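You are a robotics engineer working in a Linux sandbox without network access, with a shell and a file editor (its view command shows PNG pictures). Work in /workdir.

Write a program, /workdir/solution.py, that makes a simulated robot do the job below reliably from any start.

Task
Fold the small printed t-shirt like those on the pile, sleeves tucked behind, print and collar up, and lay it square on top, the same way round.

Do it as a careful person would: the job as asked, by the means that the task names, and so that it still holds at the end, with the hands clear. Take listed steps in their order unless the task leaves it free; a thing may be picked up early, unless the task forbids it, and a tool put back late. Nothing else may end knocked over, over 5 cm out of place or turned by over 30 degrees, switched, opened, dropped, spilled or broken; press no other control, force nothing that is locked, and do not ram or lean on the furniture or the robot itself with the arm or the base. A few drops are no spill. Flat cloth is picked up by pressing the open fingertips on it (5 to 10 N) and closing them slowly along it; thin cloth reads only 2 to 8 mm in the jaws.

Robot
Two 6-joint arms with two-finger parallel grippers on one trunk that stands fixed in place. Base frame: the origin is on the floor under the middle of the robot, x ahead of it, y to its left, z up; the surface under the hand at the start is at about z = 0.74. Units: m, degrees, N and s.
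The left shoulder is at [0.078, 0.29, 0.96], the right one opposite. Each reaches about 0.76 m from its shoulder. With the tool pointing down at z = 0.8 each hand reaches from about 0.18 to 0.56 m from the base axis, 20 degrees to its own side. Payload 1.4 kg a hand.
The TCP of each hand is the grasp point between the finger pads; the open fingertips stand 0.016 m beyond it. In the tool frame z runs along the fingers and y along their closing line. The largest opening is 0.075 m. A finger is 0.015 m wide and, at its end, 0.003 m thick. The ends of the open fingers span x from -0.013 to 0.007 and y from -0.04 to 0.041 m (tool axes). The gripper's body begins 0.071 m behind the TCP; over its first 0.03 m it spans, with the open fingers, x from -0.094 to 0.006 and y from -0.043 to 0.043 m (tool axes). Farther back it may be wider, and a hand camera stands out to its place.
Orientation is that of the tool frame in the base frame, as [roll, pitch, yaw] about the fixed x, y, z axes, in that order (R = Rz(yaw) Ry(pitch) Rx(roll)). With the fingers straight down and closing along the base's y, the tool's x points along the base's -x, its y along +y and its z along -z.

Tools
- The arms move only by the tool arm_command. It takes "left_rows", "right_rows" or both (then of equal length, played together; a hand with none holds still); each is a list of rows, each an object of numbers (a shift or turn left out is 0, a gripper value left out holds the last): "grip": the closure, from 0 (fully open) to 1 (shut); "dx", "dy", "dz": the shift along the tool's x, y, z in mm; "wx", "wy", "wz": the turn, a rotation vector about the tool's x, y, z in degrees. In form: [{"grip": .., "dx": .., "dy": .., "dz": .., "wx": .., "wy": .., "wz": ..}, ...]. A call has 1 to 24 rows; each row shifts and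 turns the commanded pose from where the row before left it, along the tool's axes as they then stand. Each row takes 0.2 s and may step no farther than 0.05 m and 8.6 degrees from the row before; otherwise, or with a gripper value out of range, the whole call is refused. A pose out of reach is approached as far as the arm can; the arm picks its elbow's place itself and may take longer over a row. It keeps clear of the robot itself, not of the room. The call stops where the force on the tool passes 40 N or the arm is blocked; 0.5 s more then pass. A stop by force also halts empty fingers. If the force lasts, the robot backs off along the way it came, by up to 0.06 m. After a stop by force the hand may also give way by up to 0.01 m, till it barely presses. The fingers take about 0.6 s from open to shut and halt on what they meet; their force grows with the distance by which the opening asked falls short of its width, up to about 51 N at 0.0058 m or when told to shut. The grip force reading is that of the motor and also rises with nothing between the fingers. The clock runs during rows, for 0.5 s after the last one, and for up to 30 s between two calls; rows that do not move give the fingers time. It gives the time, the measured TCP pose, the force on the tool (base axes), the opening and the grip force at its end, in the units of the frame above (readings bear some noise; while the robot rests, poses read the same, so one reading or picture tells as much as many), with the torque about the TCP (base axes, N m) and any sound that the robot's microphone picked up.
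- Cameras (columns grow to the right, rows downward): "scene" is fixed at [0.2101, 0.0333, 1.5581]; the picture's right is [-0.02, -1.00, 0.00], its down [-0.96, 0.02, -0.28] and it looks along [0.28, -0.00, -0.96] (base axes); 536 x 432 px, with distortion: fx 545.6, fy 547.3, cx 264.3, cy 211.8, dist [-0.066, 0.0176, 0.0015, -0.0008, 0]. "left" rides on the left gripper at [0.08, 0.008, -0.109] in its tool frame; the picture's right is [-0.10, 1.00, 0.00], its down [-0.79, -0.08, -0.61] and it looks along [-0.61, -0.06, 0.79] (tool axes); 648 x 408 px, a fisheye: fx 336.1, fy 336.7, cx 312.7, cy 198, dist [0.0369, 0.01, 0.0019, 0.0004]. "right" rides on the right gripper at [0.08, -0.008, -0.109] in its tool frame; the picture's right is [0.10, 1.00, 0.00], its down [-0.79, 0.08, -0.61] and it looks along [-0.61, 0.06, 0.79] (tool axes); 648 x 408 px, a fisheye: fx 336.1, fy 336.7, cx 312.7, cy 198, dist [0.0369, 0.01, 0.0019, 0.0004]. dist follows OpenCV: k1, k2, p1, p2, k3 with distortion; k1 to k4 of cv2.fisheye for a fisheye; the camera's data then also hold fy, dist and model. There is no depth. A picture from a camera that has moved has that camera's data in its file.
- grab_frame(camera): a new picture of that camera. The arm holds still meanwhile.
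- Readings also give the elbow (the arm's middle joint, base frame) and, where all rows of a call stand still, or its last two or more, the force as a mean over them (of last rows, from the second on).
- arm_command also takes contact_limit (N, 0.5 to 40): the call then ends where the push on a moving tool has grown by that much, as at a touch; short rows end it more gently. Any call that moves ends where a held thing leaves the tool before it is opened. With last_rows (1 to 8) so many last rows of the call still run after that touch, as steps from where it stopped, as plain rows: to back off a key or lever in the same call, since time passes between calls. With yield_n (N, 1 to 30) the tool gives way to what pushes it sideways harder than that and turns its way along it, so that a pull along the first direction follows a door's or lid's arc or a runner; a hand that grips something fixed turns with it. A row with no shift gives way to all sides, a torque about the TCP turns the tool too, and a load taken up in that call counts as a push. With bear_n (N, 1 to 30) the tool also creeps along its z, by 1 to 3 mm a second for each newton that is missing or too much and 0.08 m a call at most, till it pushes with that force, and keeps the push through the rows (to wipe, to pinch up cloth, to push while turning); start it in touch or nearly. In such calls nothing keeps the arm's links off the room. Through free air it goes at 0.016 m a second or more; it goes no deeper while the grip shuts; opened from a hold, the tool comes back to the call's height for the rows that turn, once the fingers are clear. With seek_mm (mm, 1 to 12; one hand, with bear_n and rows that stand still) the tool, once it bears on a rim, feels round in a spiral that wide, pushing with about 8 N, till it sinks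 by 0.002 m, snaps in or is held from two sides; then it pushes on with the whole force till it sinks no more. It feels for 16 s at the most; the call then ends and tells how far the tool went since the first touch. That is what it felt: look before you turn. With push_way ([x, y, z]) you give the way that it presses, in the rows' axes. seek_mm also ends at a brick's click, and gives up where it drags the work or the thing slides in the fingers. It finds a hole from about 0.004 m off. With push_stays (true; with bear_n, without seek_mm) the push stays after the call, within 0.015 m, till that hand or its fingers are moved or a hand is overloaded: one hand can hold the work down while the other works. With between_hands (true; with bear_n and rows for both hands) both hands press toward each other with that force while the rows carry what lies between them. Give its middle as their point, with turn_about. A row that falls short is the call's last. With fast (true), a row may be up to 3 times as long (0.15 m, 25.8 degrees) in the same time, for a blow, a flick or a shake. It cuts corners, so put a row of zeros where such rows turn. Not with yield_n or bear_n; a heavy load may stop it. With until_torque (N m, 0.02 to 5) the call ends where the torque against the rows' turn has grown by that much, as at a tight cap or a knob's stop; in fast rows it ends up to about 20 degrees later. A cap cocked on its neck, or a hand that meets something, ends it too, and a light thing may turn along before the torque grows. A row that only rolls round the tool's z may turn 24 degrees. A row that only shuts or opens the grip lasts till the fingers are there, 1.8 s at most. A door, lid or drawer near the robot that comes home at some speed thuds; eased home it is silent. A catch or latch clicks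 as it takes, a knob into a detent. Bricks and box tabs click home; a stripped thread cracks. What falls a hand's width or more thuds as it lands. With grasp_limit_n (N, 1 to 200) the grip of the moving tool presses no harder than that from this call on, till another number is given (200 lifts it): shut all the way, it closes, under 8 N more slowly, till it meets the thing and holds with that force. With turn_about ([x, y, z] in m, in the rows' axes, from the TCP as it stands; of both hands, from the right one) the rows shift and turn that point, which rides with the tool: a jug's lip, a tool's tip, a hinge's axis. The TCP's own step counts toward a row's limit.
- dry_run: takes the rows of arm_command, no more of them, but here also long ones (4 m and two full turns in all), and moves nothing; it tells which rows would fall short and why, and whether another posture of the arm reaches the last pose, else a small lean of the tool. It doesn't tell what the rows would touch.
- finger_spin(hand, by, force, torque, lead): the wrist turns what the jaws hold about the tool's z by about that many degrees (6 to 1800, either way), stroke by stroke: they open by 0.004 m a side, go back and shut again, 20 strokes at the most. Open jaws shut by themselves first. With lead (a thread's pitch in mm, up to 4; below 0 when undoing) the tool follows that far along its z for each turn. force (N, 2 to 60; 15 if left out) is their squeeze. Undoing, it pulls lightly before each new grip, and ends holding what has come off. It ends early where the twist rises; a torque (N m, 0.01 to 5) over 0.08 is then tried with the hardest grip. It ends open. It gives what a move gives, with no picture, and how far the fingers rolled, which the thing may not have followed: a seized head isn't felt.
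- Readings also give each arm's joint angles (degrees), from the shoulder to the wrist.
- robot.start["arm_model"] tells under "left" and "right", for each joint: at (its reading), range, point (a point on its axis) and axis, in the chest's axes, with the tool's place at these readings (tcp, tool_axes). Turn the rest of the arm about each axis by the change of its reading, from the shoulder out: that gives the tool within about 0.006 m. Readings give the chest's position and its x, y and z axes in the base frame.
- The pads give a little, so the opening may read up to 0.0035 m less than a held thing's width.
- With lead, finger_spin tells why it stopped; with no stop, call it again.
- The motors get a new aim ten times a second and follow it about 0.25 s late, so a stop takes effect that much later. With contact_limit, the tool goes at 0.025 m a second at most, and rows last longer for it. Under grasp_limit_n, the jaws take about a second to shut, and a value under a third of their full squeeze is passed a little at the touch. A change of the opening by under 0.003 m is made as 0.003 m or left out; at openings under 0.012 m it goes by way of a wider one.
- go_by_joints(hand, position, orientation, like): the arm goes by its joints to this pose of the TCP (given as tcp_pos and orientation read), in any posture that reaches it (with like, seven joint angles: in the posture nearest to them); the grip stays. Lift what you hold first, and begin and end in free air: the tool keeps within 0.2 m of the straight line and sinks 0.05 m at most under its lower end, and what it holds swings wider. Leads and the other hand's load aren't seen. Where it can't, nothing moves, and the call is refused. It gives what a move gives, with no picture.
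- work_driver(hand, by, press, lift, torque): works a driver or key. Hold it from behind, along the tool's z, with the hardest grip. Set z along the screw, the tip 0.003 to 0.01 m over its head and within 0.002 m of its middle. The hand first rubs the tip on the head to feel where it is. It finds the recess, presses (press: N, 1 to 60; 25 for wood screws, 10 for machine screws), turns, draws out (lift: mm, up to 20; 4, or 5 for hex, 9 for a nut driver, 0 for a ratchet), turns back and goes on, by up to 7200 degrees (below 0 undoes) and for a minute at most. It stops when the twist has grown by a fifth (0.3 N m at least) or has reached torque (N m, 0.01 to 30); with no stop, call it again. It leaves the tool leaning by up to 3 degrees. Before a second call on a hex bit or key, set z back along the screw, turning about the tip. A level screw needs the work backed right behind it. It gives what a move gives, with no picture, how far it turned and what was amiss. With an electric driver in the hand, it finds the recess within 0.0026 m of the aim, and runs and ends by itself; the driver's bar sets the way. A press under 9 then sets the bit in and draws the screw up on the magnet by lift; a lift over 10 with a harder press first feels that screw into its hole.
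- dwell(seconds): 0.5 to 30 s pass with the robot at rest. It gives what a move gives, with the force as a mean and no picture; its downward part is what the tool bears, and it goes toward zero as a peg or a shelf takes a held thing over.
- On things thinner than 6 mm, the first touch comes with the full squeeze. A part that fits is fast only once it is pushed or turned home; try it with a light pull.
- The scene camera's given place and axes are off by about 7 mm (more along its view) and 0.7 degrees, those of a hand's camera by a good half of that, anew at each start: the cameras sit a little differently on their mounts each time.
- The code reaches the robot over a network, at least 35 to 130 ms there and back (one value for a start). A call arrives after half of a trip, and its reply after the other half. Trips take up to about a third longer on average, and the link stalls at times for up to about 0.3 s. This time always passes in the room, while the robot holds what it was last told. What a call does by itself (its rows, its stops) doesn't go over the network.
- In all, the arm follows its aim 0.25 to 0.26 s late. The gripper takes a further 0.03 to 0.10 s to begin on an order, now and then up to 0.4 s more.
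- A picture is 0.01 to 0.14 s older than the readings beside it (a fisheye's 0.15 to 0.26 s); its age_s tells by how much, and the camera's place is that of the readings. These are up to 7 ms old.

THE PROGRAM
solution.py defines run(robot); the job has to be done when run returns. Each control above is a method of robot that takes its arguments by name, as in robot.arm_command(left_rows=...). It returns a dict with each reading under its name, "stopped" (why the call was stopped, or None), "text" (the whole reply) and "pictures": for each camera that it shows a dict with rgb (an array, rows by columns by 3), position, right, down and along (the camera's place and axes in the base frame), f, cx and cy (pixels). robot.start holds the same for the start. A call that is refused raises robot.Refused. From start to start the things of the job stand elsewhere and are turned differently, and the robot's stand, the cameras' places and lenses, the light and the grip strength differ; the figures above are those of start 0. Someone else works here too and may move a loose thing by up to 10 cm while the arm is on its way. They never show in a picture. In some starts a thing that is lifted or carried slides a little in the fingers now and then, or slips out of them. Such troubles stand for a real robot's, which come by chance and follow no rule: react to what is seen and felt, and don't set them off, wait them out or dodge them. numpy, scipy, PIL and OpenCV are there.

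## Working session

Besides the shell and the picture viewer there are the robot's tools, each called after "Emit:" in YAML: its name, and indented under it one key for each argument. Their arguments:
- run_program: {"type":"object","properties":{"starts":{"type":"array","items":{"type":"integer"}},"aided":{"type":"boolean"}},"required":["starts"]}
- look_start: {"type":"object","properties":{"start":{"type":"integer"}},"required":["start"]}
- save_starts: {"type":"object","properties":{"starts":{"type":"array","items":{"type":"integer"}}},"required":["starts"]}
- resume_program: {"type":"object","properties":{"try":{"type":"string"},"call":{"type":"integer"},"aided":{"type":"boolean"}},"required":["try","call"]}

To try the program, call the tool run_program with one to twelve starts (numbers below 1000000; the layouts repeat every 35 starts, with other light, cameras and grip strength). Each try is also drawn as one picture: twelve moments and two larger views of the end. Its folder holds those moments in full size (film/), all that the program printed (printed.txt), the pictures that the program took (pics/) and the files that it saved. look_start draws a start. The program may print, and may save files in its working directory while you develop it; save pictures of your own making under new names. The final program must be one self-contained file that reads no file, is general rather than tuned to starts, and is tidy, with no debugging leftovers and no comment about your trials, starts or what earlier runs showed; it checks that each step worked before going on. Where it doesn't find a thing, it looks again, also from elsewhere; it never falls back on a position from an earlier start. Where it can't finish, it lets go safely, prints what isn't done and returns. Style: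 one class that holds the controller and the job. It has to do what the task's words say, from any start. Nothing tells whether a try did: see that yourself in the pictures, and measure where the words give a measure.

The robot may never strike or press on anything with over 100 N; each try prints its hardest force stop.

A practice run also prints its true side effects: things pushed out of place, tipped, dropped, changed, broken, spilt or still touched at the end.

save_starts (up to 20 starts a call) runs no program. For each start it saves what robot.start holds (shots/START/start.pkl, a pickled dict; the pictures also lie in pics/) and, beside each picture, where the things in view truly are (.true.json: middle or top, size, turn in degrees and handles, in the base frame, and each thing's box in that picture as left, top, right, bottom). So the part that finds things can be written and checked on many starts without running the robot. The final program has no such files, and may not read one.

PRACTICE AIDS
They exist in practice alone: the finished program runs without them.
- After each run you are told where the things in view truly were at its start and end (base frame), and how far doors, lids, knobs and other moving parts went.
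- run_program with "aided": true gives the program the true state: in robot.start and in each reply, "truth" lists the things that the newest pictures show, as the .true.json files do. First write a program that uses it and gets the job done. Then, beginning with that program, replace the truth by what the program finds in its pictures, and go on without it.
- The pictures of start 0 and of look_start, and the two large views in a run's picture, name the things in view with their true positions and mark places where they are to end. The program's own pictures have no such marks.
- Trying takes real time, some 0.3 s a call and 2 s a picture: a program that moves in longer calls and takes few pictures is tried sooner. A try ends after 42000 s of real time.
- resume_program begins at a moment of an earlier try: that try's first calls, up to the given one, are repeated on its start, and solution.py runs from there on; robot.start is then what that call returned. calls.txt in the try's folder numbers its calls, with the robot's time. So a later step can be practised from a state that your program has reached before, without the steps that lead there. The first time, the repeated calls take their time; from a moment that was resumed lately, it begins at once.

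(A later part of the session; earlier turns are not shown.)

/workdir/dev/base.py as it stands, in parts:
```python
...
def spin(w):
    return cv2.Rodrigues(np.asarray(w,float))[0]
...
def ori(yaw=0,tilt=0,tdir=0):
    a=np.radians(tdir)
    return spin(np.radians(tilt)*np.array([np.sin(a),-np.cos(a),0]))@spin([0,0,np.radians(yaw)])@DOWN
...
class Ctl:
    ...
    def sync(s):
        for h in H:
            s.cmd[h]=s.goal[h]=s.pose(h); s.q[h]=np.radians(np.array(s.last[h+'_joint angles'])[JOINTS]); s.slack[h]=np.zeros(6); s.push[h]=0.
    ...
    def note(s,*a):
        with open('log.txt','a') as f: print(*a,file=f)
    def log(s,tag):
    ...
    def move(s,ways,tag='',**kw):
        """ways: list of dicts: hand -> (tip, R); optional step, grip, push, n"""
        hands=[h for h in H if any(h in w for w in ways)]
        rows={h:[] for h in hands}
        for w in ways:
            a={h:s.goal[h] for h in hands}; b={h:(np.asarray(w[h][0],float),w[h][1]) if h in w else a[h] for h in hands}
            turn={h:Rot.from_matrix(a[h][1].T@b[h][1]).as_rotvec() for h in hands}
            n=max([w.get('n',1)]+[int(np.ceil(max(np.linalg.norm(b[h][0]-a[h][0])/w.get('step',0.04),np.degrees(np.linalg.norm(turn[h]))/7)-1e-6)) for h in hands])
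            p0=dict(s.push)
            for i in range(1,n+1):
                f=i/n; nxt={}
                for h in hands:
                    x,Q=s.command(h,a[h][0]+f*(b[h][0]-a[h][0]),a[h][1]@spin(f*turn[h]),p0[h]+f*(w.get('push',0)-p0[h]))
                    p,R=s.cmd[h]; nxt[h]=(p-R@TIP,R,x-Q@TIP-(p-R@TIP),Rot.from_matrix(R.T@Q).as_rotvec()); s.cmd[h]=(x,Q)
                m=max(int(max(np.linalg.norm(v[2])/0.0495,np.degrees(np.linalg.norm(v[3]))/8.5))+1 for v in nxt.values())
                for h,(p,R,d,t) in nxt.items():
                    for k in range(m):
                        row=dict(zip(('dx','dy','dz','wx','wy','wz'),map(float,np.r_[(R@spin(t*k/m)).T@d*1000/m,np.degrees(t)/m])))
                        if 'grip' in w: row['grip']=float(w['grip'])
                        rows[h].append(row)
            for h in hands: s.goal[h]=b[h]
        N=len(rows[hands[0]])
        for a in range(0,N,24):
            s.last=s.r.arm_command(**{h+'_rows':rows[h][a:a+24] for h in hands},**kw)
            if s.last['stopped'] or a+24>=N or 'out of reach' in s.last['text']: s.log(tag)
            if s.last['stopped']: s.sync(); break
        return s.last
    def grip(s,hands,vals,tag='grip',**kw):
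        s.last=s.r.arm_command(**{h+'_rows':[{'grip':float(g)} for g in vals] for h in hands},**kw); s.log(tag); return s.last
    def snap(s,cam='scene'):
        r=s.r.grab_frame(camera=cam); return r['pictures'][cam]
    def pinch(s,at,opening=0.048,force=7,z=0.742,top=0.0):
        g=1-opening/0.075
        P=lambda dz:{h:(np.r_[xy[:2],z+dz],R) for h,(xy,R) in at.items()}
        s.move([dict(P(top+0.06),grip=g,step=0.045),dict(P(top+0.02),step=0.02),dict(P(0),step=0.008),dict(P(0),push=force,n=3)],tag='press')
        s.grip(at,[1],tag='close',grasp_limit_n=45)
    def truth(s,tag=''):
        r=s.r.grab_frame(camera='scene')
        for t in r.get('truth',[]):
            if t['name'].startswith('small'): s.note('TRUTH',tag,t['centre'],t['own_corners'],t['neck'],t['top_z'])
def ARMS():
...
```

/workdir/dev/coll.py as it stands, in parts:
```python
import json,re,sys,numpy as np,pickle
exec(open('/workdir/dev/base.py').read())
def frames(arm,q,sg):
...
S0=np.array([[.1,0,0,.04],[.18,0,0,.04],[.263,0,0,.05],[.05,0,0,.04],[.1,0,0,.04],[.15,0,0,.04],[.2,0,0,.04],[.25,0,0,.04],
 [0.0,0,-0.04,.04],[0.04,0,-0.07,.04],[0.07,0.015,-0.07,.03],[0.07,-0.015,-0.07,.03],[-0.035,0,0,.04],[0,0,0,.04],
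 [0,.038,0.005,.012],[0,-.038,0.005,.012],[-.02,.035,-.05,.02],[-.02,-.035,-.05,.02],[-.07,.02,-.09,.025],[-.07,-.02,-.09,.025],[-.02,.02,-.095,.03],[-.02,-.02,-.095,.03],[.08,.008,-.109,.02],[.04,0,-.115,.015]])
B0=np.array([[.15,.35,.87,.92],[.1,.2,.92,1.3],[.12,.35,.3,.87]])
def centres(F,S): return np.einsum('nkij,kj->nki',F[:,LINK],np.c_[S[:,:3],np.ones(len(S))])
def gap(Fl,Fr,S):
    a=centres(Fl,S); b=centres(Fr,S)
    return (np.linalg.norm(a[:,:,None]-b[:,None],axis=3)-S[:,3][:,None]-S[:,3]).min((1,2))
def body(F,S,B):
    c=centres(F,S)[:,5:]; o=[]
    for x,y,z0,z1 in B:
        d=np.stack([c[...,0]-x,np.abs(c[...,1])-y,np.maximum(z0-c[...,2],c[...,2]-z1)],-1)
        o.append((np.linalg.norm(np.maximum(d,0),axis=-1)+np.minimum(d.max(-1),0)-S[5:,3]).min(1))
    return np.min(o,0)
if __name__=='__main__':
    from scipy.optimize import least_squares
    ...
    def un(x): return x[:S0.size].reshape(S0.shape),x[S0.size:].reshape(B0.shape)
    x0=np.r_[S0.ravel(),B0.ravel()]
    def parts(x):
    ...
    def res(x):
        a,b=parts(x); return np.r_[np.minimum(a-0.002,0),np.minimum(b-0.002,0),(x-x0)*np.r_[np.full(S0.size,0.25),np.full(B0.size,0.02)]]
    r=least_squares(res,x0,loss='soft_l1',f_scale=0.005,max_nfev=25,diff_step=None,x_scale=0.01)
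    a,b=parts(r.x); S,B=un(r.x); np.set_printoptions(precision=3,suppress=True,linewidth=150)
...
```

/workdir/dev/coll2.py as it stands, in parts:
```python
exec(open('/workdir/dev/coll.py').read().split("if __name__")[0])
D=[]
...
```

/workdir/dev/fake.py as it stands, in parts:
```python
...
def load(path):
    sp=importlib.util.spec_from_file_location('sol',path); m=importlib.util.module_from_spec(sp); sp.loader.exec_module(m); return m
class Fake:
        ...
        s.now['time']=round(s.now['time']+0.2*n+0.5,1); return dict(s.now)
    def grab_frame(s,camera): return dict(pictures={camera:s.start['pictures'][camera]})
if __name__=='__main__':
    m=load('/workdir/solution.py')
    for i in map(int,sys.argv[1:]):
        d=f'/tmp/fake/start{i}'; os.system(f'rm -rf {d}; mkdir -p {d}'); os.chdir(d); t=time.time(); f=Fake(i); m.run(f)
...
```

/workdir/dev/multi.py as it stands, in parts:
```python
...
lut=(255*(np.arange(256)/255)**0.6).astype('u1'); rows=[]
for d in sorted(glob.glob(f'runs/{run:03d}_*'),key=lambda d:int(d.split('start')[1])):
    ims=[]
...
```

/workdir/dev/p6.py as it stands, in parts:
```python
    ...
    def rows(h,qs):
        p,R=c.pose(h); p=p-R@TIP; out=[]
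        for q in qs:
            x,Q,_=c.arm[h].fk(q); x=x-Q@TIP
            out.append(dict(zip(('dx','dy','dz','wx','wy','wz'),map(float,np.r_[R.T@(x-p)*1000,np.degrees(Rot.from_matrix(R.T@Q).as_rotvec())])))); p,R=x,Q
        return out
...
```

View /workdir/dev/sheet.png

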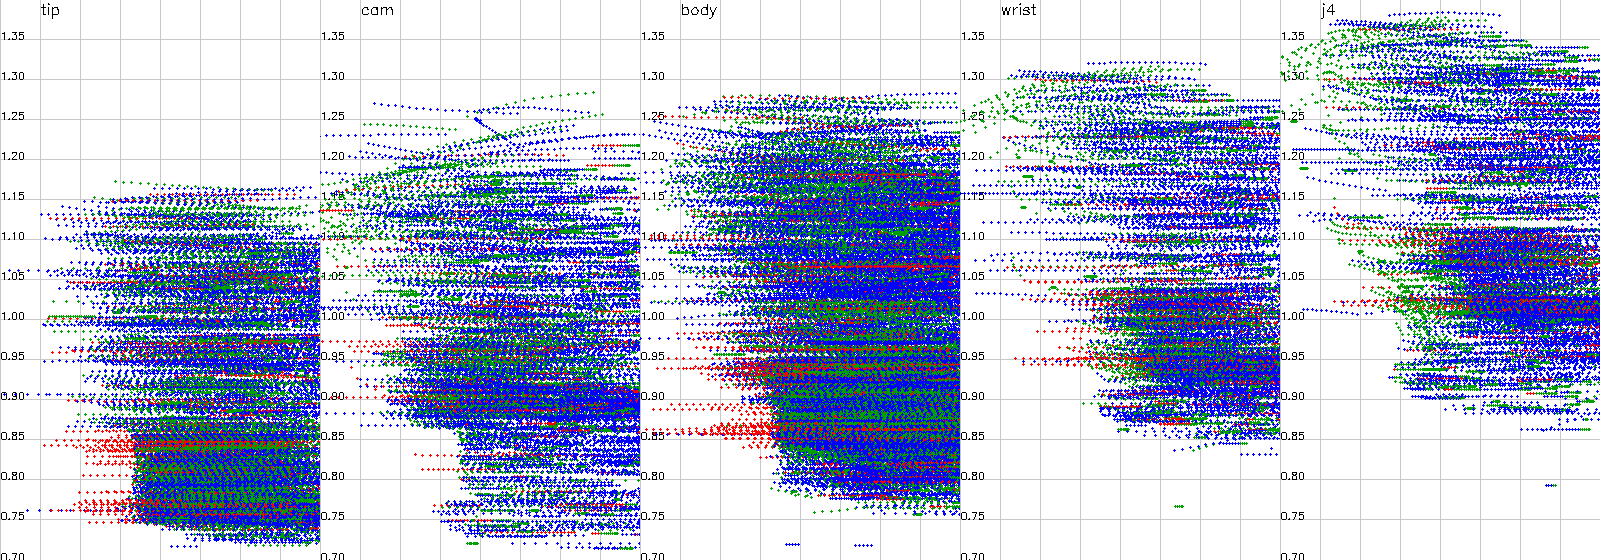

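```bash
cd /workdir; python3 - <<'EOF'
s=open('dev/coll.py').read()
s=s.replace("B0=np.array([[.15,.35,.87,.92],[.1,.2,.92,1.3],[.12,.35,.3,.87]])","B0=np.array([[.158,.41,.3,.857],[0.0,.2,.86,1.2],[.06,.3,.05,1.0]])")
s=s.replace("    for x,y,z0,z1 in B:\n","    x,y,r,z1=B[2]; d=np.stack([np.hypot(c[...,0]-x,np.abs(c[...,1])-y)-r,c[...,2]-z1],-1)\n    o.append((np.linalg.norm(np.maximum(d,0),axis=-1)+np.minimum(d.max(-1),0)-S[5:,3]).min(1))\n    for x,y,z0,z1 in B[:2]:\n")
s=s.replace("x0=np.r_[S0.ravel(),B0.ravel()]","""S0[:,3]*=0.75; S0[14:,:3]=[[0,.04,.012],[0,-.04,.012],[0,.05,-.06],[0,-.05,-.06],[-.085,.04,-.08],[-.085,-.04,-.08],[-.02,.02,-.11],[-.02,-.02,-.11],[.09,0,-.115],[.04,0,-.115]]; S0[14:,3]=[.008,.008,.012,.012,.012,.012,.025,.025,.02,.012]
    x0=np.r_[S0.ravel(),B0.ravel()]
    for k in X:
        Fl,Fr,y=X[k]; v=(gap(Fl,Fr,S0) if k=='arm' else np.minimum(body(Fl,S0,B0),body(Fr,S0,B0)))*y; keep=v<0.04; X[k]=(Fl[keep],Fr[keep],y[keep])""")
s=s.replace("np.full(S0.size,0.25),np.full(B0.size,0.02)","np.full(S0.size,0.3),np.full(B0.size,0.15)").replace("max_nfev=25","max_nfev=20")
open('dev/coll.py','w').write(s)
EOF
time python3 dev/coll.py
```

```text
arm 827 [(0, 162), (0.005, 57), (0.01, 19), (0.02, 3), (0.04, 1)]
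body 1440 [(0, 253), (0.005, 62), (0.01, 19), (0.02, 3), (0.04, 1)]
[[ 0.     0.048  0.014  0.015  0.075]
 [ 0.     0.189 -0.033 -0.003  0.03 ]
 [ 0.     0.257 -0.019 -0.024  0.029]
 [ 1.     0.038 -0.069  0.019  0.019]
 [ 1.     0.088 -0.021 -0.006  0.007]
 [ 1.     0.152 -0.019 -0.004  0.009]
 [ 1.     0.198 -0.026  0.002  0.011]
 [ 1.     0.263 -0.032  0.004  0.022]
 [ 2.    -0.01  -0.03  -0.034  0.015]
 [ 2.     0.042 -0.002 -0.069  0.007]
 [ 2.     0.071  0.006 -0.088  0.029]
 [ 2.     0.072 -0.007 -0.065  0.027]
 [ 3.    -0.043  0.016 -0.002  0.018]
 [ 3.    -0.002  0.016  0.013  0.009]
 [ 4.    -0.003  0.04   0.005  0.006]
 [ 4.    -0.005 -0.039  0.     0.008]
 [ 4.    -0.005  0.053 -0.053  0.009]
 [ 4.    -0.001 -0.055 -0.046  0.006]
 [ 4.    -0.09   0.054 -0.061  0.007]
 [ 4.    -0.081 -0.048 -0.06   0.012]
 [ 4.    -0.01   0.032 -0.107  0.005]
 [ 4.    -0.019 -0.036 -0.105 -0.   ]
 [ 4.     0.092  0.011 -0.119  0.007]
 [ 4.     0.045 -0.001 -0.117  0.015]]
[[ 0.166  0.438  0.3    0.864]
 [-0.03   0.188  0.86   1.175]
 [ 0.052  0.303  0.064  1.026]]
real	0m56.393s
user	0m58.184s
sys	0m0.260s
```

```bash
cd /workdir; python3 - <<'EOF'
s=open('dev/base.py').read()
s=s.replace("            if s.last['stopped']: s.sync(); break","            if s.last['stopped'] or 'out of reach' in s.last['text']: s.sync(); break")
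s=s.replace("""            if t['name'].startswith('small'): s.note('TRUTH',tag,t['centre'],t['own_corners'],t['neck'],t['top_z'])""","""            if t['name'].startswith('small'): s.note('TRUTH',tag,t['centre'],t['own_corners'],t['neck'],t['top_z']); return t""")
open('dev/base.py','w').write(s)
s=open('dev/fake.py').read()
s=s.replace("    m=load('/workdir/solution.py')\n","""    m=load('/workdir/solution.py'); sys.path.insert(0,'/workdir/dev'); import coll; S,B=pickle.load(open('/workdir/dev/coll.pkl','rb'))
    cmd=m.Ctl.command; log=m.Ctl.log; Q=[]; W=[]
    def c2(s,h,*a,**k):
        r=cmd(s,h,*a,**k); Q.append([coll.frames(s.arm[x],s.q[x],m.SIDE[x]) for x in m.H]); return r
    def l2(s,tag):
        if Q:
            F=np.array(Q); g=coll.gap(F[:,0],F[:,1],S); b=np.minimum(coll.body(F[:,0],S,B),coll.body(F[:,1],S,B)); z=min((coll.centres(F[:,i],S)[:,16:,2]-S[16:,3]).min() for i in (0,1))-0.74
            if g.min()<0.025 or b.min()<0.012 or z<0.012: W.append('%s@%.0f arm%.0f(%.1f) body%.0f(%.1f) z%.0f'%(tag,s.last['time'],g.min()*1000,g.argmin()/len(g),b.min()*1000,b.argmin()/len(b),z*1000))
        Q.clear(); log(s,tag)
    m.Ctl.command=c2; m.Ctl.log=l2
""").replace("[:4])","[:4],W); W.clear()")
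s=s.replace("return dict(pictures={camera:s.start['pictures'][camera]})","return dict(pictures={camera:s.start['pictures'][camera]},truth=s.start['truth'])")
open('dev/fake.py','w').write(s)
EOF
cat > dev/p7.py <<'EOF'
def run(robot):
    c=Ctl(robot); Z=0.742; unit=lambda v:v/np.linalg.norm(v); ang=lambda v:np.degrees(np.arctan2(v[1],v[0]))
    T=[t for t in robot.start['truth'] if t['name'].startswith('small')][0]
    var=int(os.getcwd().split('start')[-1])//35%12; c.note(var); fake='fake' in os.getcwd()
    class Fr:
        def __init__(s,neck,eu): s.eu=eu; s.ev=np.array([-eu[1],eu[0]]); s.o=neck-0.435*eu
        def __call__(s,u,v): return s.o+u*s.eu+v*s.ev
    def frame(T,sg):
        k=np.array(T['own_corners'])[:,:2]; n=np.array(T['neck'][:2])
        if sg==0: return Fr(n,unit(n-np.array(T['centre'][:2])))
        d=n-k[0 if sg>0 else 1]; a=np.radians(ang(d))+sg*np.arctan2(0.1665,0.435)
        return Fr(n,np.array([np.cos(a),np.sin(a)]))
    def nat(h,p,tilt=None):
        d=p[:2]-[0.06,0.3*SIDE[h]]; t=np.interp(np.linalg.norm(d),[0.45,0.58,0.66],[0,30,45]) if tilt is None else tilt
        return ori(ang(d),t,ang(d))
    def lean(R,d,deg): return spin(np.radians(deg)*np.array([d[1],-d[0],0]))@R
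    ASIDE={h:([0.3,0.42*sg,1.0],ori(10*sg)) for h,sg in SIDE.items()}
    def leave(hands,tag,g=0.7):
        c.grip(hands,[g])
        c.move([{h:(c.goal[h][0]+[0,0,0.09],c.goal[h][1]) for h in hands},dict({h:ASIDE[h] for h in hands},step=0.048)],tag='aside')
        return c.truth(tag)
    def tuck(S,sg,at,roll=0,Hh=0.185,back=0.13):
        out=sg*S.ev
        c.pinch(at)
        f=lambda d,z,r,**k: dict({h:(np.r_[p+d*out,Z+z],lean(R,-out,r)) for h,(p,R) in at.items()},**k)
        c.move([f(-0.025,0.06,0,step=0.03),f(-back,Hh,roll*0.5,step=0.035)],tag='lift'); c.truth('hang')
        c.move([f(-back+0.01,Hh-0.03,roll*0.5,step=0.02),f(-0.04,0.075,roll,step=0.02),f(0.005,0.03,roll,step=0.02),f(0.02,0.015,roll,step=0.02)],tag='lay')
        return leave(at,'tucked')
    PILE=np.array([0.334,-0.442]); pe=np.array([np.cos(np.radians(9)),np.sin(np.radians(9))])
    def half(S,u=0.222,drop=0.215):
        h='right'; p=S(u,0); a=ang(S.eu); y=(a+90+180)%360-180
        c.move([{h:(np.r_[p,0.9],ori(y,10,y))}],tag='over')
        c.pinch({h:(p,ori(y,10,y))})
        c.move([{h:(np.r_[p,0.86],ori(y,10,y)),'step':0.03},{h:(np.r_[p,1.06],ori(y,10,y))}],tag='lift'); c.truth('hang'); c.snap('left')
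        g=lambda s,z,**k: dict({h:(np.r_[PILE+s*pe,0.802+z],ori(99))},**k)
        c.move([g(0.135,drop+0.04,step=0.035),g(0.135,drop+0.04,n=3)],tag='carry'); c.snap('left')
        c.move([g(0.135,drop,step=0.02),g(-0.085,0.03,step=0.025),g(-0.105,0.015,step=0.02)],tag='lay')
        c.grip([h],[0.75])
        c.move([{h:(c.goal[h][0]+[0.02,0,0.1],c.goal[h][1])},{h:([0.40,-0.42,1.0],ori(10))}],tag='up'); c.snap('right'); c.truth('end')
    def half2(S):
        at={h:(S(0.222,sg*0.06),ori(-sg*90,25,-sg*90)) for h,sg in SIDE.items()}
        c.move([{h:(np.r_[p+0.06*SIDE[h]*S.ev,0.9],R) for h,(p,R) in at.items()}],tag='over')
        c.pinch(at)
        f=lambda d,z,**k: dict({h:(np.r_[p+d*S.eu,Z+z],R) for h,(p,R) in at.items()},**k)
        c.move([f(0,0.12,step=0.03),f(0.03,0.25),f(0.10,0.25)],tag='lift'); c.truth('hang')
        c.move([f(0.10,0.215,step=0.02),f(-0.12,0.03,step=0.025),f(-0.14,0.015,step=0.02)],tag='lay')
        leave(at,'end')
    S=frame(T,1); NEAR={1:'left',-1:'right'}
    if var in (0,1,2,3):
        un,uf={0:(0.06,0.35),1:(0.06,0.35),2:(0.10,0.33),3:(0.03,0.35)}[var]
        for sg in (1,-1):
            n,f=NEAR[sg],NEAR[-sg]; a,b=S(un,sg*0.095),S(uf,sg*0.095)
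            T=tuck(S,sg,{n:(a,ori(0)),f:(b,nat(f,b))},roll=(0,30,30,20)[var]); S=frame(T,-1 if sg>0 else 0)
        (half2 if var==1 else half)(S)
    if var==4:
        for sg in (1,-1):
            n,f=NEAR[-sg],NEAR[sg]; a,b=S(0.05,sg*0.095),S(0.39,sg*0.095)
            at={n:(a,ori(sg*70,30,sg*70)),f:(b,nat(f,b))}
            c.move([{h:(np.r_[p+0.08*SIDE[h]*S.ev,0.88],R) for h,(p,R) in at.items()}],tag='over')
            T=tuck(S,sg,at,roll=0); S=frame(T,-1 if sg>0 else 0)
        half(S)
    if var in (5,6):
        a,b=S(0.05,0.095),S(0.35,0.095); m=(a+b)/2; L=0.15
        c.pinch({'left':(a,ori(0)),'right':(b,nat('right',b))})
        def rot(x,y,t,z,Rl,Rr,**k):
            d=L*np.array([np.cos(np.radians(t)),np.sin(np.radians(t)),0]); p=np.array([x,y,z])
            return dict(left=(p-d,Rl),right=(p+d,Rr),**k)
        Rl=lambda t:ori(-80,t,-60); Rr=lambda t:ori(-45,t,0)
        c.move([rot(m[0],0.05,0,0.9,ori(0),nat('right',b)),rot(0.43,-0.03,-10,1.13,ori(-10,10,-30),ori(20,60,30)),rot(0.42,-0.02,-50,1.13,ori(-50,20,-50),ori(-20,50,10)),rot(0.40,0.02,-90,1.13,Rl(20),Rr(20))],tag='lift'); c.truth('hang')
        c.move([rot(0.24,0.02,-90,1.12,Rl(20),Rr(10)),rot(0.24,0.02,-90,1.09,Rl(20),Rr(10),step=0.02),rot(0.52,0.02,-90,0.83,Rl(15),Rr(15),step=0.025),rot(0.58,0.02,-90,0.76,Rl(15),Rr(15),step=0.02)],tag='lay')
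        T=leave(H,'tucked'); S=frame(T,-1) if not fake else Fr(np.array([0.485,-0.215]),np.array([0,-1.]))
        at={'left':(S(0.03,-0.095),ori(-90)),'right':(S(0.39,-0.095),ori(90))}
        c.move([{h:(np.r_[p,0.9],R) for h,(p,R) in at.items()}],tag='over')
        T=tuck(S,-1,at,roll=0 if var==5 else 30); S=frame(T,0) if not fake else S
        half(S)
    if var==7:
        for sg in (1,-1):
            n=NEAR[sg]; a=S(0.23,sg*0.095)
            T=tuck(S,sg,{n:(a,ori(0))},roll=30); S=frame(T,-1 if sg>0 else 0)
    if var in (8,9):
        def both(x,w,z,tilt=0,inw=0,**k): return dict({h:((x,sg*w,z),ori(-sg*inw,tilt,-sg*inw)) for h,sg in SIDE.items()},**k)
        v,u=(0.11,0.405) if var==8 else (0.15,0.39)
        c.pinch({h:(S(u,sg*v),ori(0,35,0)) for h,sg in SIDE.items()}); w=v-0.015
        c.move([both(0.62,w,0.88,45),both(0.58,w,1.05,60),both(0.70,w,1.18,85)],tag='lift'); c.truth('hang')
        c.move([both(0.70,w,1.14,80,step=0.02),both(0.48,w,0.94,50,20,step=0.03),both(0.29,w,0.78,45,70,step=0.03),both(0.25,w,0.765,45,80,step=0.02)],tag='lay')
        T=leave(H,'flipped',0.5)
        for sg in (1,-1):
            h=NEAR[sg]
            for what in ('sleeve','hem'):
                k=np.array(T['own_corners'])[:,:2]; n=np.array(T['neck'][:2])
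                if fake: k[:,0]=0.9-k[:,0]; n[0]=0.9-n[0]
                if what=='hem': p=k[0 if sg>0 else 1]+[-0.02,-sg*0.025]; q=np.array([p[0],n[1]+sg*0.045]); hh=0.06
                else:
                    p=k[3 if sg>0 else 2]; p=p+0.035*unit(np.array([0.42,0])-p); q=np.array([n[0]+0.115,n[1]-sg*0.03]); hh=0.11
                R=nat(h,p); c.pinch({h:(p,R)}); m=(p+q)/2
                c.move([{h:(np.r_[p*0.85+q*0.15,Z+hh*0.7],R),'step':0.02},{h:(np.r_[m,Z+hh],nat(h,m)),'step':0.02},{h:(np.r_[q*0.85+p*0.15,Z+hh*0.7],nat(h,q)),'step':0.02},{h:(np.r_[q,Z+0.025],nat(h,q)),'step':0.02}],tag='fold')
                T=leave([h],what,0.5)
    if var==10:
        at={h:(S(0.222,sg*0.125),ori(-sg*90,10,-sg*90)) for h,sg in SIDE.items()}
        c.move([{h:(np.r_[p,0.9],R) for h,(p,R) in at.items()}],tag='over'); c.pinch(at)
        f=lambda d,z,**k: dict({h:(np.r_[p+d*S.eu,Z+z],R) for h,(p,R) in at.items()},**k)
        c.move([f(0,0.12,step=0.03),f(0.03,0.25),f(0.10,0.25)],tag='lift'); c.truth('hang')
        c.move([f(0.10,0.215,step=0.02),f(-0.12,0.03,step=0.025),f(-0.14,0.015,step=0.02)],tag='lay')
        T=leave(at,'halved')
        for sg in (1,-1):
            S=Fr(np.array(T['neck'][:2]) if not fake else np.array([0.54,0]),S.eu); n=NEAR[sg]
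            T=tuck(S,sg,{n:(S(0.33,sg*0.095),ori(0))},roll=35,Hh=0.17,back=0.10)
EOF
cat dev/base.py dev/p7.py > solution.py; python3 dev/fake.py $(python3 -c "print(*[6+35*i for i in range(11)])") | cut -c1-420
```

```text
6 cpu 1.7 sim 53.4 [] ['press@4 arm16(1.0) body43(0.9) z23', 'lift@7 arm-16(0.9) body52(0.0) z23', 'lay@11 arm3(0.0) body49(0.9) z38', 'aside@16 arm10(0.1) body69(0.0) z38', 'press@21 arm11(0.7) body42(1.0) z23', 'lift@24 arm-1(0.9) body42(0.0) z43', 'lay@27 arm-10(0.0) body48(1.0) z38', 'aside@32 arm14(0.1) body48(0.0) z68']
41 cpu 1.7 sim 51.7 [] ['press@4 arm16(1.0) body43(0.9) z23', 'lift@7 arm-1(0.9) body52(0.0) z23', 'lay@11 arm15(0.0) body43(0.9) z30', 'press@21 arm11(0.7) body42(1.0) z23', 'lift@24 arm10(0.9) body42(0.0) z43', 'lay@28 arm-2(0.1) body40(1.0) z30', 'press@39 arm14(0.7) body244(1.0) z52', 'lift@43 arm14(0.1) body244(0.1) z52', 'lay@47 arm14(0.3) body104(1.0) z67', 'aside@52 arm14(0.0) body104(0.0) z67']
76 cpu 1.2 sim 54.2 [] ['press@4 arm-26(0.7) body83(0.9) z26', 'lift@7 arm-43(0.2) body88(0.0) z26', 'lay@11 arm-22(0.2) body83(0.9) z33', 'aside@16 arm2(0.1) body89(0.0) z33', 'press@21 arm-38(0.7) body82(1.0) z29', 'lift@24 arm-27(0.1) body82(0.0) z49', 'lay@28 arm-30(0.5) body80(1.0) z33', 'aside@33 arm5(0.2) body80(0.0) z41']
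111 cpu 1.0 sim 53.8 [] ['lift@7 arm15(0.9) body31(0.0) z23', 'lift@24 arm22(0.9) body15(0.0) z43', 'lay@27 arm12(0.1) body16(1.0) z39']
146 cpu 1.0 sim 55.2 [] ['lift@9 arm13(0.5) body65(0.3) z49', 'lay@12 arm22(0.5) body65(0.6) z60', 'aside@17 arm16(0.2) body65(0.0) z64', 'lay@29 arm18(0.5) body64(0.9) z60', 'aside@34 arm11(0.1) body64(0.0) z60']
181 cpu 1.2 sim 60.9 [] ['press@4 arm24(0.5) body34(0.9) z23', 'lift@11 arm5(0.2) body52(0.0) z23']
216 cpu 1.2 sim 60.9 [] ['press@4 arm24(0.5) body34(0.9) z23', 'lift@11 arm5(0.2) body52(0.0) z23']
251 cpu 0.6 sim 27.2 [] []
286 cpu 1.6 sim 67.8 [] []
321 cpu 1.5 sim 67.8 [] []
356 cpu 1.1 sim 45.1 [] []
```

```bash
cd /workdir; python3 - <<'EOF'
s=open('dev/p7.py').read()
s=s.replace("lean(R,-out,r)) for h,(p,R) in at.items()},**k)","lean(R,-out,r*(roll[h] if isinstance(roll,dict) else roll))) for h,(p,R) in at.items()},**k)")
s=s.replace("f(-0.025,0.06,0,step=0.03),f(-back,Hh,roll*0.5,step=0.035)","f(-0.025,0.06,0.4,step=0.03),f(-back,Hh,1,step=0.035)")
s=s.replace("f(-back+0.01,Hh-0.03,roll*0.5,step=0.02),f(-0.04,0.075,roll,step=0.02),f(0.005,0.03,roll,step=0.02),f(0.02,0.015,roll,step=0.02)","f(-back+0.01,Hh-0.03,1,step=0.02),f(-0.04,0.075,1,step=0.02),f(0.005,0.03,1,step=0.02),f(0.02,0.015,1,step=0.02)")
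s=s.replace("{0:(0.06,0.35),1:(0.06,0.35),2:(0.10,0.33),3:(0.03,0.35)}","{0:(0.035,0.35),1:(0.035,0.35),2:(0.06,0.35),3:(0.03,0.35)}")
s=s.replace("T=tuck(S,sg,{n:(a,ori(0)),f:(b,nat(f,b))},roll=(0,30,30,20)[var])","T=tuck(S,sg,{n:(a,ori(0) if var!=2 else ori(-sg*80,20,-sg*80)),f:(b,nat(f,b))},roll={n:(30,40,15,20)[var],f:(0,35,20,20)[var]})")
s=s.replace("S(0.222,sg*0.06),ori(-sg*90,25,-sg*90)","S(0.222,sg*0.065),ori(-sg*90,28,-sg*90)")
s=s.replace("rot(0.43,-0.03,-10,1.13,ori(-10,10,-30),ori(20,60,30))","rot(0.43,0.0,-15,1.13,ori(-10,30,-60),ori(20,60,30))").replace("rot(m[0],0.05,0,0.9,ori(0),nat('right',b))","rot(m[0],0.05,0,0.9,ori(0,25,-80),nat('right',b))").replace("a,b=S(0.05,0.095),S(0.35,0.095); m=(a+b)/2; L=0.15","a,b=S(0.04,0.095),S(0.35,0.095); m=(a+b)/2; L=0.155")
open('dev/p7.py','w').write(s)
EOF
cat dev/base.py dev/p7.py > solution.py; python3 dev/fake.py $(python3 -c "print(*[6+35*i for i in range(7)])") | cut -c1-420
```

```text
6 cpu 1.9 sim 53.4 [] []
41 cpu 2.0 sim 51.3 [] []
76 cpu 2.0 sim 54.2 [] []
111 cpu 1.5 sim 53.8 [] ['lift@7 arm23(0.9) body30(0.0) z23', 'lay@27 arm25(0.1) body16(1.0) z39']
146 cpu 1.2 sim 55.2 [] ['lift@9 arm13(0.5) body65(0.3) z49', 'lay@12 arm22(0.5) body65(0.6) z60', 'aside@17 arm16(0.2) body65(0.0) z64', 'lay@29 arm18(0.5) body64(0.9) z60', 'aside@34 arm11(0.1) body64(0.0) z60']
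181 cpu 1.2 sim 61.1 [] []
216 cpu 1.6 sim 61.1 [] []
```

Emit:
run_program:
  starts: [6,41,76,111,146,181,216,251,286,321,356]
  aided: true

```text
start 6: the program ran to its end; ended at 73 s after 29 calls; force stops 0; side effects: none; picture: runs/011_start6/film.png
truly, at the start (base frame, m): small printed t-shirt middle [0.481, 0.003, 0.742], its own corners (two of the hem, then the upper outer ends) [[0.251, 0.171, 0.742], [0.248, -0.162, 0.742], [0.594, -0.25, 0.743], [0.598, 0.254, 0.743]], the middle of its top edge [0.684, 0.002, 0.742], 100% lying open; folded printed t-shirt middle [0.334, -0.442, 0.792], turned -81.0 degrees; folded printed t-shirt middle [0.34, -0.443, 0.771], turned -80.0 degrees; folded printed t-shirt middle [0.345, -0.436, 0.75], turned -83.0 degrees
truly, at the end (base frame, m): small printed t-shirt middle [0.393, -0.423, 0.801], its own corners (two of the hem, then the upper outer ends) [[0.316, -0.387, 0.804], [0.393, -0.443, 0.803], [0.451, -0.419, 0.744], [0.44, -0.331, 0.741]], the middle of its top edge [0.482, -0.401, 0.742], 31% lying open; folded printed t-shirt middle [0.333, -0.442, 0.792], turned -81.0 degrees; folded printed t-shirt middle [0.34, -0.443, 0.771], turned -80.0 degrees; folded printed t-shirt middle [0.345, -0.436, 0.75], turned -83.0 degrees; banded t-shirt roll middle [0.422, -0.648, 0.76], turned -89.0 degrees; red tape gun middle [0.635, -0.655, 0.769], turned 1.0 degrees
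truly, parts that move: brown carton left bottom flap turns from 90 (shut) to 0 (open) degrees: 0 at the start, 0 to 0 on the way, 0 at the end; brown carton front bottom flap turns from 90 (shut) to 0 (open) degrees: 0 at the start, 0 to 0 on the way, 0 at the end

start 41: the program ran to its end; ended at 73 s after 25 calls; force stops 0; side effects: none; picture: runs/011_start41/film.png
truly, at the start (base frame, m): small printed t-shirt middle [0.481, 0.003, 0.742], its own corners (two of the hem, then the upper outer ends) [[0.251, 0.171, 0.742], [0.248, -0.162, 0.742], [0.594, -0.25, 0.743], [0.598, 0.254, 0.743]], the middle of its top edge [0.684, 0.002, 0.742], 100% lying open; folded printed t-shirt middle [0.334, -0.442, 0.792], turned -81.0 degrees; folded printed t-shirt middle [0.34, -0.443, 0.771], turned -80.0 degrees; folded printed t-shirt middle [0.345, -0.436, 0.75], turned -83.0 degrees
truly, at the end (base frame, m): small printed t-shirt middle [0.372, 0.028, 0.756], its own corners (two of the hem, then the upper outer ends) [[0.444, 0.001, 0.742], [0.265, -0.069, 0.741], [0.477, -0.052, 0.741], [0.277, 0.209, 0.743]], the middle of its top edge [0.479, 0.074, 0.742], 39% lying open; folded printed t-shirt middle [0.334, -0.442, 0.792], turned -81.0 degrees; folded printed t-shirt middle [0.34, -0.443, 0.771], turned -80.0 degrees; folded printed t-shirt middle [0.345, -0.436, 0.75], turned -83.0 degrees; banded t-shirt roll middle [0.422, -0.648, 0.76], turned -89.0 degrees

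start 76: the program ran to its end; ended at 63 s after 29 calls; force stops 0; side effects: none; picture: runs/011_start76/film.png
truly, at the start (base frame, m): small printed t-shirt middle [0.481, 0.003, 0.742], its own corners (two of the hem, then the upper outer ends) [[0.251, 0.171, 0.742], [0.248, -0.162, 0.742], [0.594, -0.25, 0.743], [0.598, 0.254, 0.743]], the middle of its top edge [0.684, 0.002, 0.742], 100% lying open; folded printed t-shirt middle [0.334, -0.442, 0.792], turned -81.0 degrees; folded printed t-shirt middle [0.34, -0.443, 0.771], turned -80.0 degrees; folded printed t-shirt middle [0.345, -0.436, 0.75], turned -83.0 degrees
truly, at the end (base frame, m): small printed t-shirt middle [0.368, -0.431, 0.813], its own corners (two of the hem, then the upper outer ends) [[0.397, -0.363, 0.805], [0.359, -0.495, 0.804], [0.437, -0.474, 0.81], [0.44, -0.342, 0.741]], the middle of its top edge [0.482, -0.469, 0.793], 31% lying open; folded printed t-shirt middle [0.334, -0.442, 0.792], turned -81.0 degrees; folded printed t-shirt middle [0.34, -0.443, 0.771], turned -80.0 degrees; folded printed t-shirt middle [0.345, -0.436, 0.75], turned -83.0 degrees; banded t-shirt roll middle [0.422, -0.648, 0.76], turned -89.0 degrees; red tape gun middle [0.635, -0.655, 0.769], turned 1.0 degrees
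truly, parts that move: brown carton left bottom flap turns from 90 (shut) to 0 (open) degrees: 0 at the start, 0 to 0 on the way, 0 at the end

start 111: the program ran to its end; ended at 66 s after 29 calls; force stops 0; side effects: none; picture: runs/011_start111/film.png
truly, at the start (base frame, m): small printed t-shirt middle [0.481, 0.003, 0.742], its own corners (two of the hem, then the upper outer ends) [[0.251, 0.171, 0.742], [0.248, -0.162, 0.742], [0.594, -0.25, 0.743], [0.598, 0.254, 0.743]], the middle of its top edge [0.684, 0.002, 0.742], 100% lying open; folded printed t-shirt middle [0.334, -0.442, 0.792], turned -81.0 degrees; folded printed t-shirt middle [0.34, -0.443, 0.771], turned -80.0 degrees; folded printed t-shirt middle [0.345, -0.436, 0.75], turned -83.0 degrees
truly, at the end (base frame, m): small printed t-shirt middle [0.396, -0.41, 0.796], its own corners (two of the hem, then the upper outer ends) [[0.415, -0.446, 0.804], [0.312, -0.489, 0.804], [0.465, -0.376, 0.741], [0.402, -0.255, 0.741]], the middle of its top edge [0.504, -0.366, 0.747], 32% lying open; folded printed t-shirt middle [0.333, -0.442, 0.792], turned -81.0 degrees; folded printed t-shirt middle [0.34, -0.443, 0.771], turned -80.0 degrees; folded printed t-shirt middle [0.345, -0.436, 0.75], turned -83.0 degrees; banded t-shirt roll middle [0.422, -0.648, 0.76], turned -89.0 degrees; red tape gun middle [0.635, -0.655, 0.769], turned 1.0 degrees
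truly, parts that move: brown carton left bottom flap turns from 90 (shut) to 0 (open) degrees: 0 at the start, 0 to 0 on the way, 0 at the end; brown carton front bottom flap turns from 90 (shut) to 0 (open) degrees: 0 at the start, 0 to 0 on the way, 0 at the end

start 146: the program ran to its end; ended at 73 s after 31 calls; force stops 0; side effects: none; picture: runs/011_start146/film.png
truly, at the start (base frame, m): small printed t-shirt middle [0.481, 0.003, 0.742], its own corners (two of the hem, then the upper outer ends) [[0.251, 0.171, 0.742], [0.248, -0.162, 0.742], [0.594, -0.25, 0.743], [0.598, 0.254, 0.743]], the middle of its top edge [0.684, 0.002, 0.742], 100% lying open; folded printed t-shirt middle [0.334, -0.442, 0.792], turned -81.0 degrees; folded printed t-shirt middle [0.34, -0.443, 0.771], turned -80.0 degrees; folded printed t-shirt middle [0.345, -0.436, 0.75], turned -83.0 degrees
truly, at the end (base frame, m): small printed t-shirt middle [0.35, -0.441, 0.824], its own corners (two of the hem, then the upper outer ends) [[0.41, -0.35, 0.805], [0.366, -0.47, 0.804], [0.421, -0.494, 0.803], [0.448, -0.374, 0.794]], the middle of its top edge [0.425, -0.492, 0.819], 25% lying open; folded printed t-shirt middle [0.334, -0.442, 0.792], turned -81.0 degrees; folded printed t-shirt middle [0.34, -0.443, 0.771], turned -80.0 degrees; folded printed t-shirt middle [0.345, -0.436, 0.75], turned -83.0 degrees; banded t-shirt roll middle [0.422, -0.648, 0.76], turned -89.0 degrees; red tape gun middle [0.635, -0.655, 0.769], turned 1.0 degrees
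truly, parts that move: brown carton left bottom flap turns from 90 (shut) to 0 (open) degrees: 0 at the start, 0 to 0 on the way, 0 at the end

start 181: the program ran to its end; ended at 74 s after 33 calls; force stops 0; side effects: none; picture: runs/011_start181/film.png
truly, at the start (base frame, m): small printed t-shirt middle [0.481, 0.003, 0.742], its own corners (two of the hem, then the upper outer ends) [[0.251, 0.171, 0.742], [0.248, -0.162, 0.742], [0.594, -0.25, 0.743], [0.598, 0.254, 0.743]], the middle of its top edge [0.684, 0.002, 0.742], 100% lying open; folded printed t-shirt middle [0.334, -0.442, 0.792], turned -81.0 degrees; folded printed t-shirt middle [0.34, -0.443, 0.771], turned -80.0 degrees; folded printed t-shirt middle [0.345, -0.436, 0.75], turned -83.0 degrees
truly, at the end (base frame, m): small printed t-shirt middle [0.37, 0.166, 0.758], its own corners (two of the hem, then the upper outer ends) [[0.543, 0.207, 0.742], [0.347, 0.182, 0.753], [0.192, 0.187, 0.741], [0.311, 0.227, 0.751]], the middle of its top edge [0.298, 0.092, 0.742], 27% lying open; folded printed t-shirt middle [0.334, -0.442, 0.792], turned -81.0 degrees; folded printed t-shirt middle [0.34, -0.443, 0.771], turned -80.0 degrees; folded printed t-shirt middle [0.345, -0.436, 0.75], turned -83.0 degrees; banded t-shirt roll middle [0.422, -0.648, 0.76], turned -89.0 degrees; red tape gun middle [0.635, -0.655, 0.769], turned 1.0 degrees
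truly, parts that move: door lever turns from 0 (shut) to 40 (open) degrees: -0 at the start, -0 to -0 on the way, -0 at the end; brown carton left bottom flap turns from 90 (shut) to 0 (open) degrees: 0 at the start, 0 to 0 on the way, 0 at the end

start 216: the program ran to its end; ended at 76 s after 33 calls; force stops 0; side effects: none; picture: runs/011_start216/film.png
truly, at the start (base frame, m): small printed t-shirt middle [0.481, 0.003, 0.742], its own corners (two of the hem, then the upper outer ends) [[0.251, 0.171, 0.742], [0.249, -0.162, 0.742], [0.594, -0.25, 0.743], [0.597, 0.255, 0.743]], the middle of its top edge [0.684, 0.002, 0.742], 100% lying open; folded printed t-shirt middle [0.334, -0.441, 0.792], turned -81.0 degrees; folded printed t-shirt middle [0.34, -0.442, 0.771], turned -80.0 degrees; folded printed t-shirt middle [0.345, -0.436, 0.75], turned -83.0 degrees
truly, at the end (base frame, m): small printed t-shirt middle [0.385, 0.143, 0.757], its own corners (two of the hem, then the upper outer ends) [[0.569, 0.148, 0.742], [0.408, 0.237, 0.756], [0.261, 0.047, 0.749], [0.362, 0.26, 0.743]], the middle of its top edge [0.322, 0.13, 0.745], 31% lying open; folded printed t-shirt middle [0.334, -0.441, 0.792], turned -81.0 degrees; folded printed t-shirt middle [0.34, -0.442, 0.771], turned -80.0 degrees; folded printed t-shirt middle [0.345, -0.436, 0.75], turned -83.0 degrees; banded t-shirt roll middle [0.422, -0.648, 0.76], turned -89.0 degrees; red tape gun middle [0.636, -0.655, 0.769], turned 1.0 degrees
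truly, parts that move: door lever turns from 0 (shut) to 40 (open) degrees: -0 at the start, -0 to -0 on the way, -0 at the end; brown carton left bottom flap turns from 90 (shut) to 0 (open) degrees: 0 at the start, 0 to 0 on the way, 0 at the end; brown carton front bottom flap turns from 90 (shut) to 0 (open) degrees: 0 at the start, 0 to 0 on the way, 0 at the end

start 251: the program ran to its end; ended at 32 s after 16 calls; force stops 0; side effects: none; picture: runs/011_start251/film.png
truly, at the start (base frame, m): small printed t-shirt middle [0.481, 0.003, 0.742], its own corners (two of the hem, then the upper outer ends) [[0.251, 0.171, 0.742], [0.248, -0.162, 0.742], [0.594, -0.25, 0.743], [0.598, 0.254, 0.743]], the middle of its top edge [0.684, 0.002, 0.742], 100% lying open; folded printed t-shirt middle [0.334, -0.442, 0.792], turned -81.0 degrees; folded printed t-shirt middle [0.34, -0.443, 0.771], turned -80.0 degrees; folded printed t-shirt middle [0.345, -0.436, 0.75], turned -83.0 degrees
truly, at the end (base frame, m): small printed t-shirt middle [0.445, 0.005, 0.756], its own corners (two of the hem, then the upper outer ends) [[0.475, 0.085, 0.742], [0.359, -0.016, 0.742], [0.38, -0.061, 0.741], [0.49, 0.053, 0.741]], the middle of its top edge [0.587, -0.003, 0.742], 33% lying open; folded printed t-shirt middle [0.334, -0.442, 0.792], turned -81.0 degrees; folded printed t-shirt middle [0.34, -0.443, 0.771], turned -80.0 degrees; folded printed t-shirt middle [0.345, -0.436, 0.75], turned -83.0 degrees; banded t-shirt roll middle [0.422, -0.648, 0.76], turned -89.0 degrees

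start 286: the program ran to its end; ended at 79 s after 32 calls; force stops 0; side effects: none; picture: runs/011_start286/film.png
truly, at the start (base frame, m): small printed t-shirt middle [0.481, 0.003, 0.742], its own corners (two of the hem, then the upper outer ends) [[0.251, 0.171, 0.742], [0.248, -0.162, 0.742], [0.594, -0.25, 0.743], [0.598, 0.254, 0.743]], the middle of its top edge [0.684, 0.002, 0.742], 100% lying open; folded printed t-shirt middle [0.334, -0.442, 0.792], turned -81.0 degrees; folded printed t-shirt middle [0.34, -0.443, 0.771], turned -80.0 degrees; folded printed t-shirt middle [0.345, -0.436, 0.75], turned -83.0 degrees
truly, at the end (base frame, m): small printed t-shirt middle [0.48, 0.026, 0.762], its own corners (two of the hem, then the upper outer ends) [[0.524, 0.087, 0.741], [0.525, -0.031, 0.769], [0.464, 0.01, 0.798], [0.516, 0.113, 0.75]], the middle of its top edge [0.423, 0.038, 0.769], 26% lying open; folded printed t-shirt middle [0.334, -0.442, 0.792], turned -81.0 degrees; folded printed t-shirt middle [0.34, -0.443, 0.771], turned -80.0 degrees; folded printed t-shirt middle [0.345, -0.436, 0.75], turned -83.0 degrees; banded t-shirt roll middle [0.422, -0.648, 0.76], turned -89.0 degrees

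start 321: the program ran to its end; ended at 80 s after 32 calls; force stops 0; side effects: none; picture: runs/011_start321/film.png
truly, at the start (base frame, m): small printed t-shirt middle [0.481, 0.003, 0.742], its own corners (two of the hem, then the upper outer ends) [[0.251, 0.171, 0.742], [0.248, -0.162, 0.742], [0.594, -0.25, 0.743], [0.598, 0.254, 0.743]], the middle of its top edge [0.684, 0.002, 0.742], 100% lying open; folded printed t-shirt middle [0.334, -0.442, 0.792], turned -81.0 degrees; folded printed t-shirt middle [0.34, -0.443, 0.771], turned -80.0 degrees; folded printed t-shirt middle [0.345, -0.436, 0.75], turned -83.0 degrees
truly, at the end (base frame, m): small printed t-shirt middle [0.441, 0.007, 0.759], its own corners (two of the hem, then the upper outer ends) [[0.57, 0.057, 0.768], [0.535, -0.071, 0.751], [0.46, -0.036, 0.8], [0.443, 0.069, 0.765]], the middle of its top edge [0.389, 0.002, 0.78], 32% lying open; folded printed t-shirt middle [0.334, -0.442, 0.792], turned -81.0 degrees; folded printed t-shirt middle [0.34, -0.443, 0.771], turned -80.0 degrees; folded printed t-shirt middle [0.345, -0.436, 0.75], turned -83.0 degrees; banded t-shirt roll middle [0.422, -0.648, 0.76], turned -89.0 degrees

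start 356: the program ran to its end; ended at 53 s after 25 calls; force stops 0; side effects: none; picture: runs/011_start356/film.png
truly, at the start (base frame, m): small printed t-shirt middle [0.481, 0.003, 0.742], its own corners (two of the hem, then the upper outer ends) [[0.251, 0.171, 0.742], [0.248, -0.162, 0.742], [0.594, -0.25, 0.743], [0.598, 0.254, 0.743]], the middle of its top edge [0.684, 0.002, 0.742], 100% lying open; folded printed t-shirt middle [0.334, -0.442, 0.792], turned -81.0 degrees; folded printed t-shirt middle [0.34, -0.443, 0.771], turned -80.0 degrees; folded printed t-shirt middle [0.345, -0.436, 0.75], turned -83.0 degrees
truly, at the end (base frame, m): small printed t-shirt middle [0.412, 0.006, 0.758], its own corners (two of the hem, then the upper outer ends) [[0.457, 0.066, 0.742], [0.49, -0.036, 0.742], [0.416, -0.022, 0.741], [0.401, 0.037, 0.741]], the middle of its top edge [0.512, 0.01, 0.754], 28% lying open; folded printed t-shirt middle [0.334, -0.442, 0.792], turned -81.0 degrees; folded printed t-shirt middle [0.34, -0.443, 0.771], turned -80.0 degrees; folded printed t-shirt middle [0.345, -0.436, 0.75], turned -83.0 degrees; banded t-shirt roll middle [0.422, -0.648, 0.76], turned -89.0 degrees
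```

```bash
cd /workdir; cat > dev/tops.py <<'EOF'
import sys,glob,cv2,json,numpy as np,os
sys.path.insert(0,'/workdir/dev'); import geo
# tops.py run starts|all  picks  [x0 x1 y0 y1 res]: rectified scene pictures, one row per start
run=int(sys.argv[1]); st=sys.argv[2]; picks=sys.argv[3]
box=list(map(float,sys.argv[4:9])) if len(sys.argv)>4 else [0.17,0.75,-0.3,0.3,0.002]
lut=(255*(np.arange(256)/255)**0.5).astype('u1'); rows=[]
def load(f):
    j=f[:-4]+'.json'
    if not os.path.exists(j): j=sorted(glob.glob(os.path.dirname(f)+'/*_'+f[:-4].split('_')[-1]+'.json'))[0]
    p=json.load(open(j)); p['rgb']=cv2.imread(f); return p
if __name__=='__main__':
  for d in sorted(glob.glob(f'runs/{run:03d}_*'),key=lambda d:int(d.split('start')[1].split('_')[0])):
    n=d.split('start')[1]
    if st!='all' and n not in st.split(','): continue
    fs=sorted(glob.glob(d+'/pics/*_scene.png')); ims=[]
    for i in (range(len(fs)) if picks=='all' else map(int,picks.split(','))):
        if i>=len(fs): continue
        o=lut[geo.top(load(fs[i]),0.748,*box)]; cv2.putText(o,n+':'+os.path.basename(fs[i])[:3],(4,14),0,0.45,(0,160,0),1); ims.append(o)
    if ims: rows.append(np.hstack(ims))
  W=max(r.shape[1] for r in rows); rows=[np.pad(r,((0,0),(0,W-r.shape[1]),(0,0))) for r in rows]
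  k=max(1,1900//W)
  while len(rows)%k: rows.append(rows[0]*0)
  cv2.imwrite('dev/sheet.png',np.vstack([np.hstack(rows[i:i+k]) for i in range(0,len(rows),k)]))
EOF
ls runs/011_start6/pics | head -30 | tr '\n' ' '; cat runs/011_start6/pics/000_scene.json | head -c 600; python3 dev/tops.py 11 6,41,76,111,146,181,216,251 1,2,3,4
```

```text
000_left.json 000_left.png 000_right.json 000_right.png 000_scene.json 000_scene.png 006_scene.json 006_scene.png 011_scene.json 011_scene.png 016_scene.json 016_scene.png 021_scene.json 021_scene.png 028_scene.json 028_scene.png 029_left.json 029_left.png 031_left.json 031_left.png 037_right.json 037_right.png 038_scene.json 038_scene.png {"position": [0.2669, -0.0446, 1.5939], "right": [-0.2763, -0.9611, 0.0], "down": [-0.9584, 0.2755, -0.0747], "along": [0.0718, -0.0206, -0.9972], "f": 545.6, "cx": 264.3, "cy": 211.8, "fy": 547.3, "dist": [-0.066, 0.0176, 0.0015, -0.0008, 0], "model": "radial", "age_s": 0.08}
```

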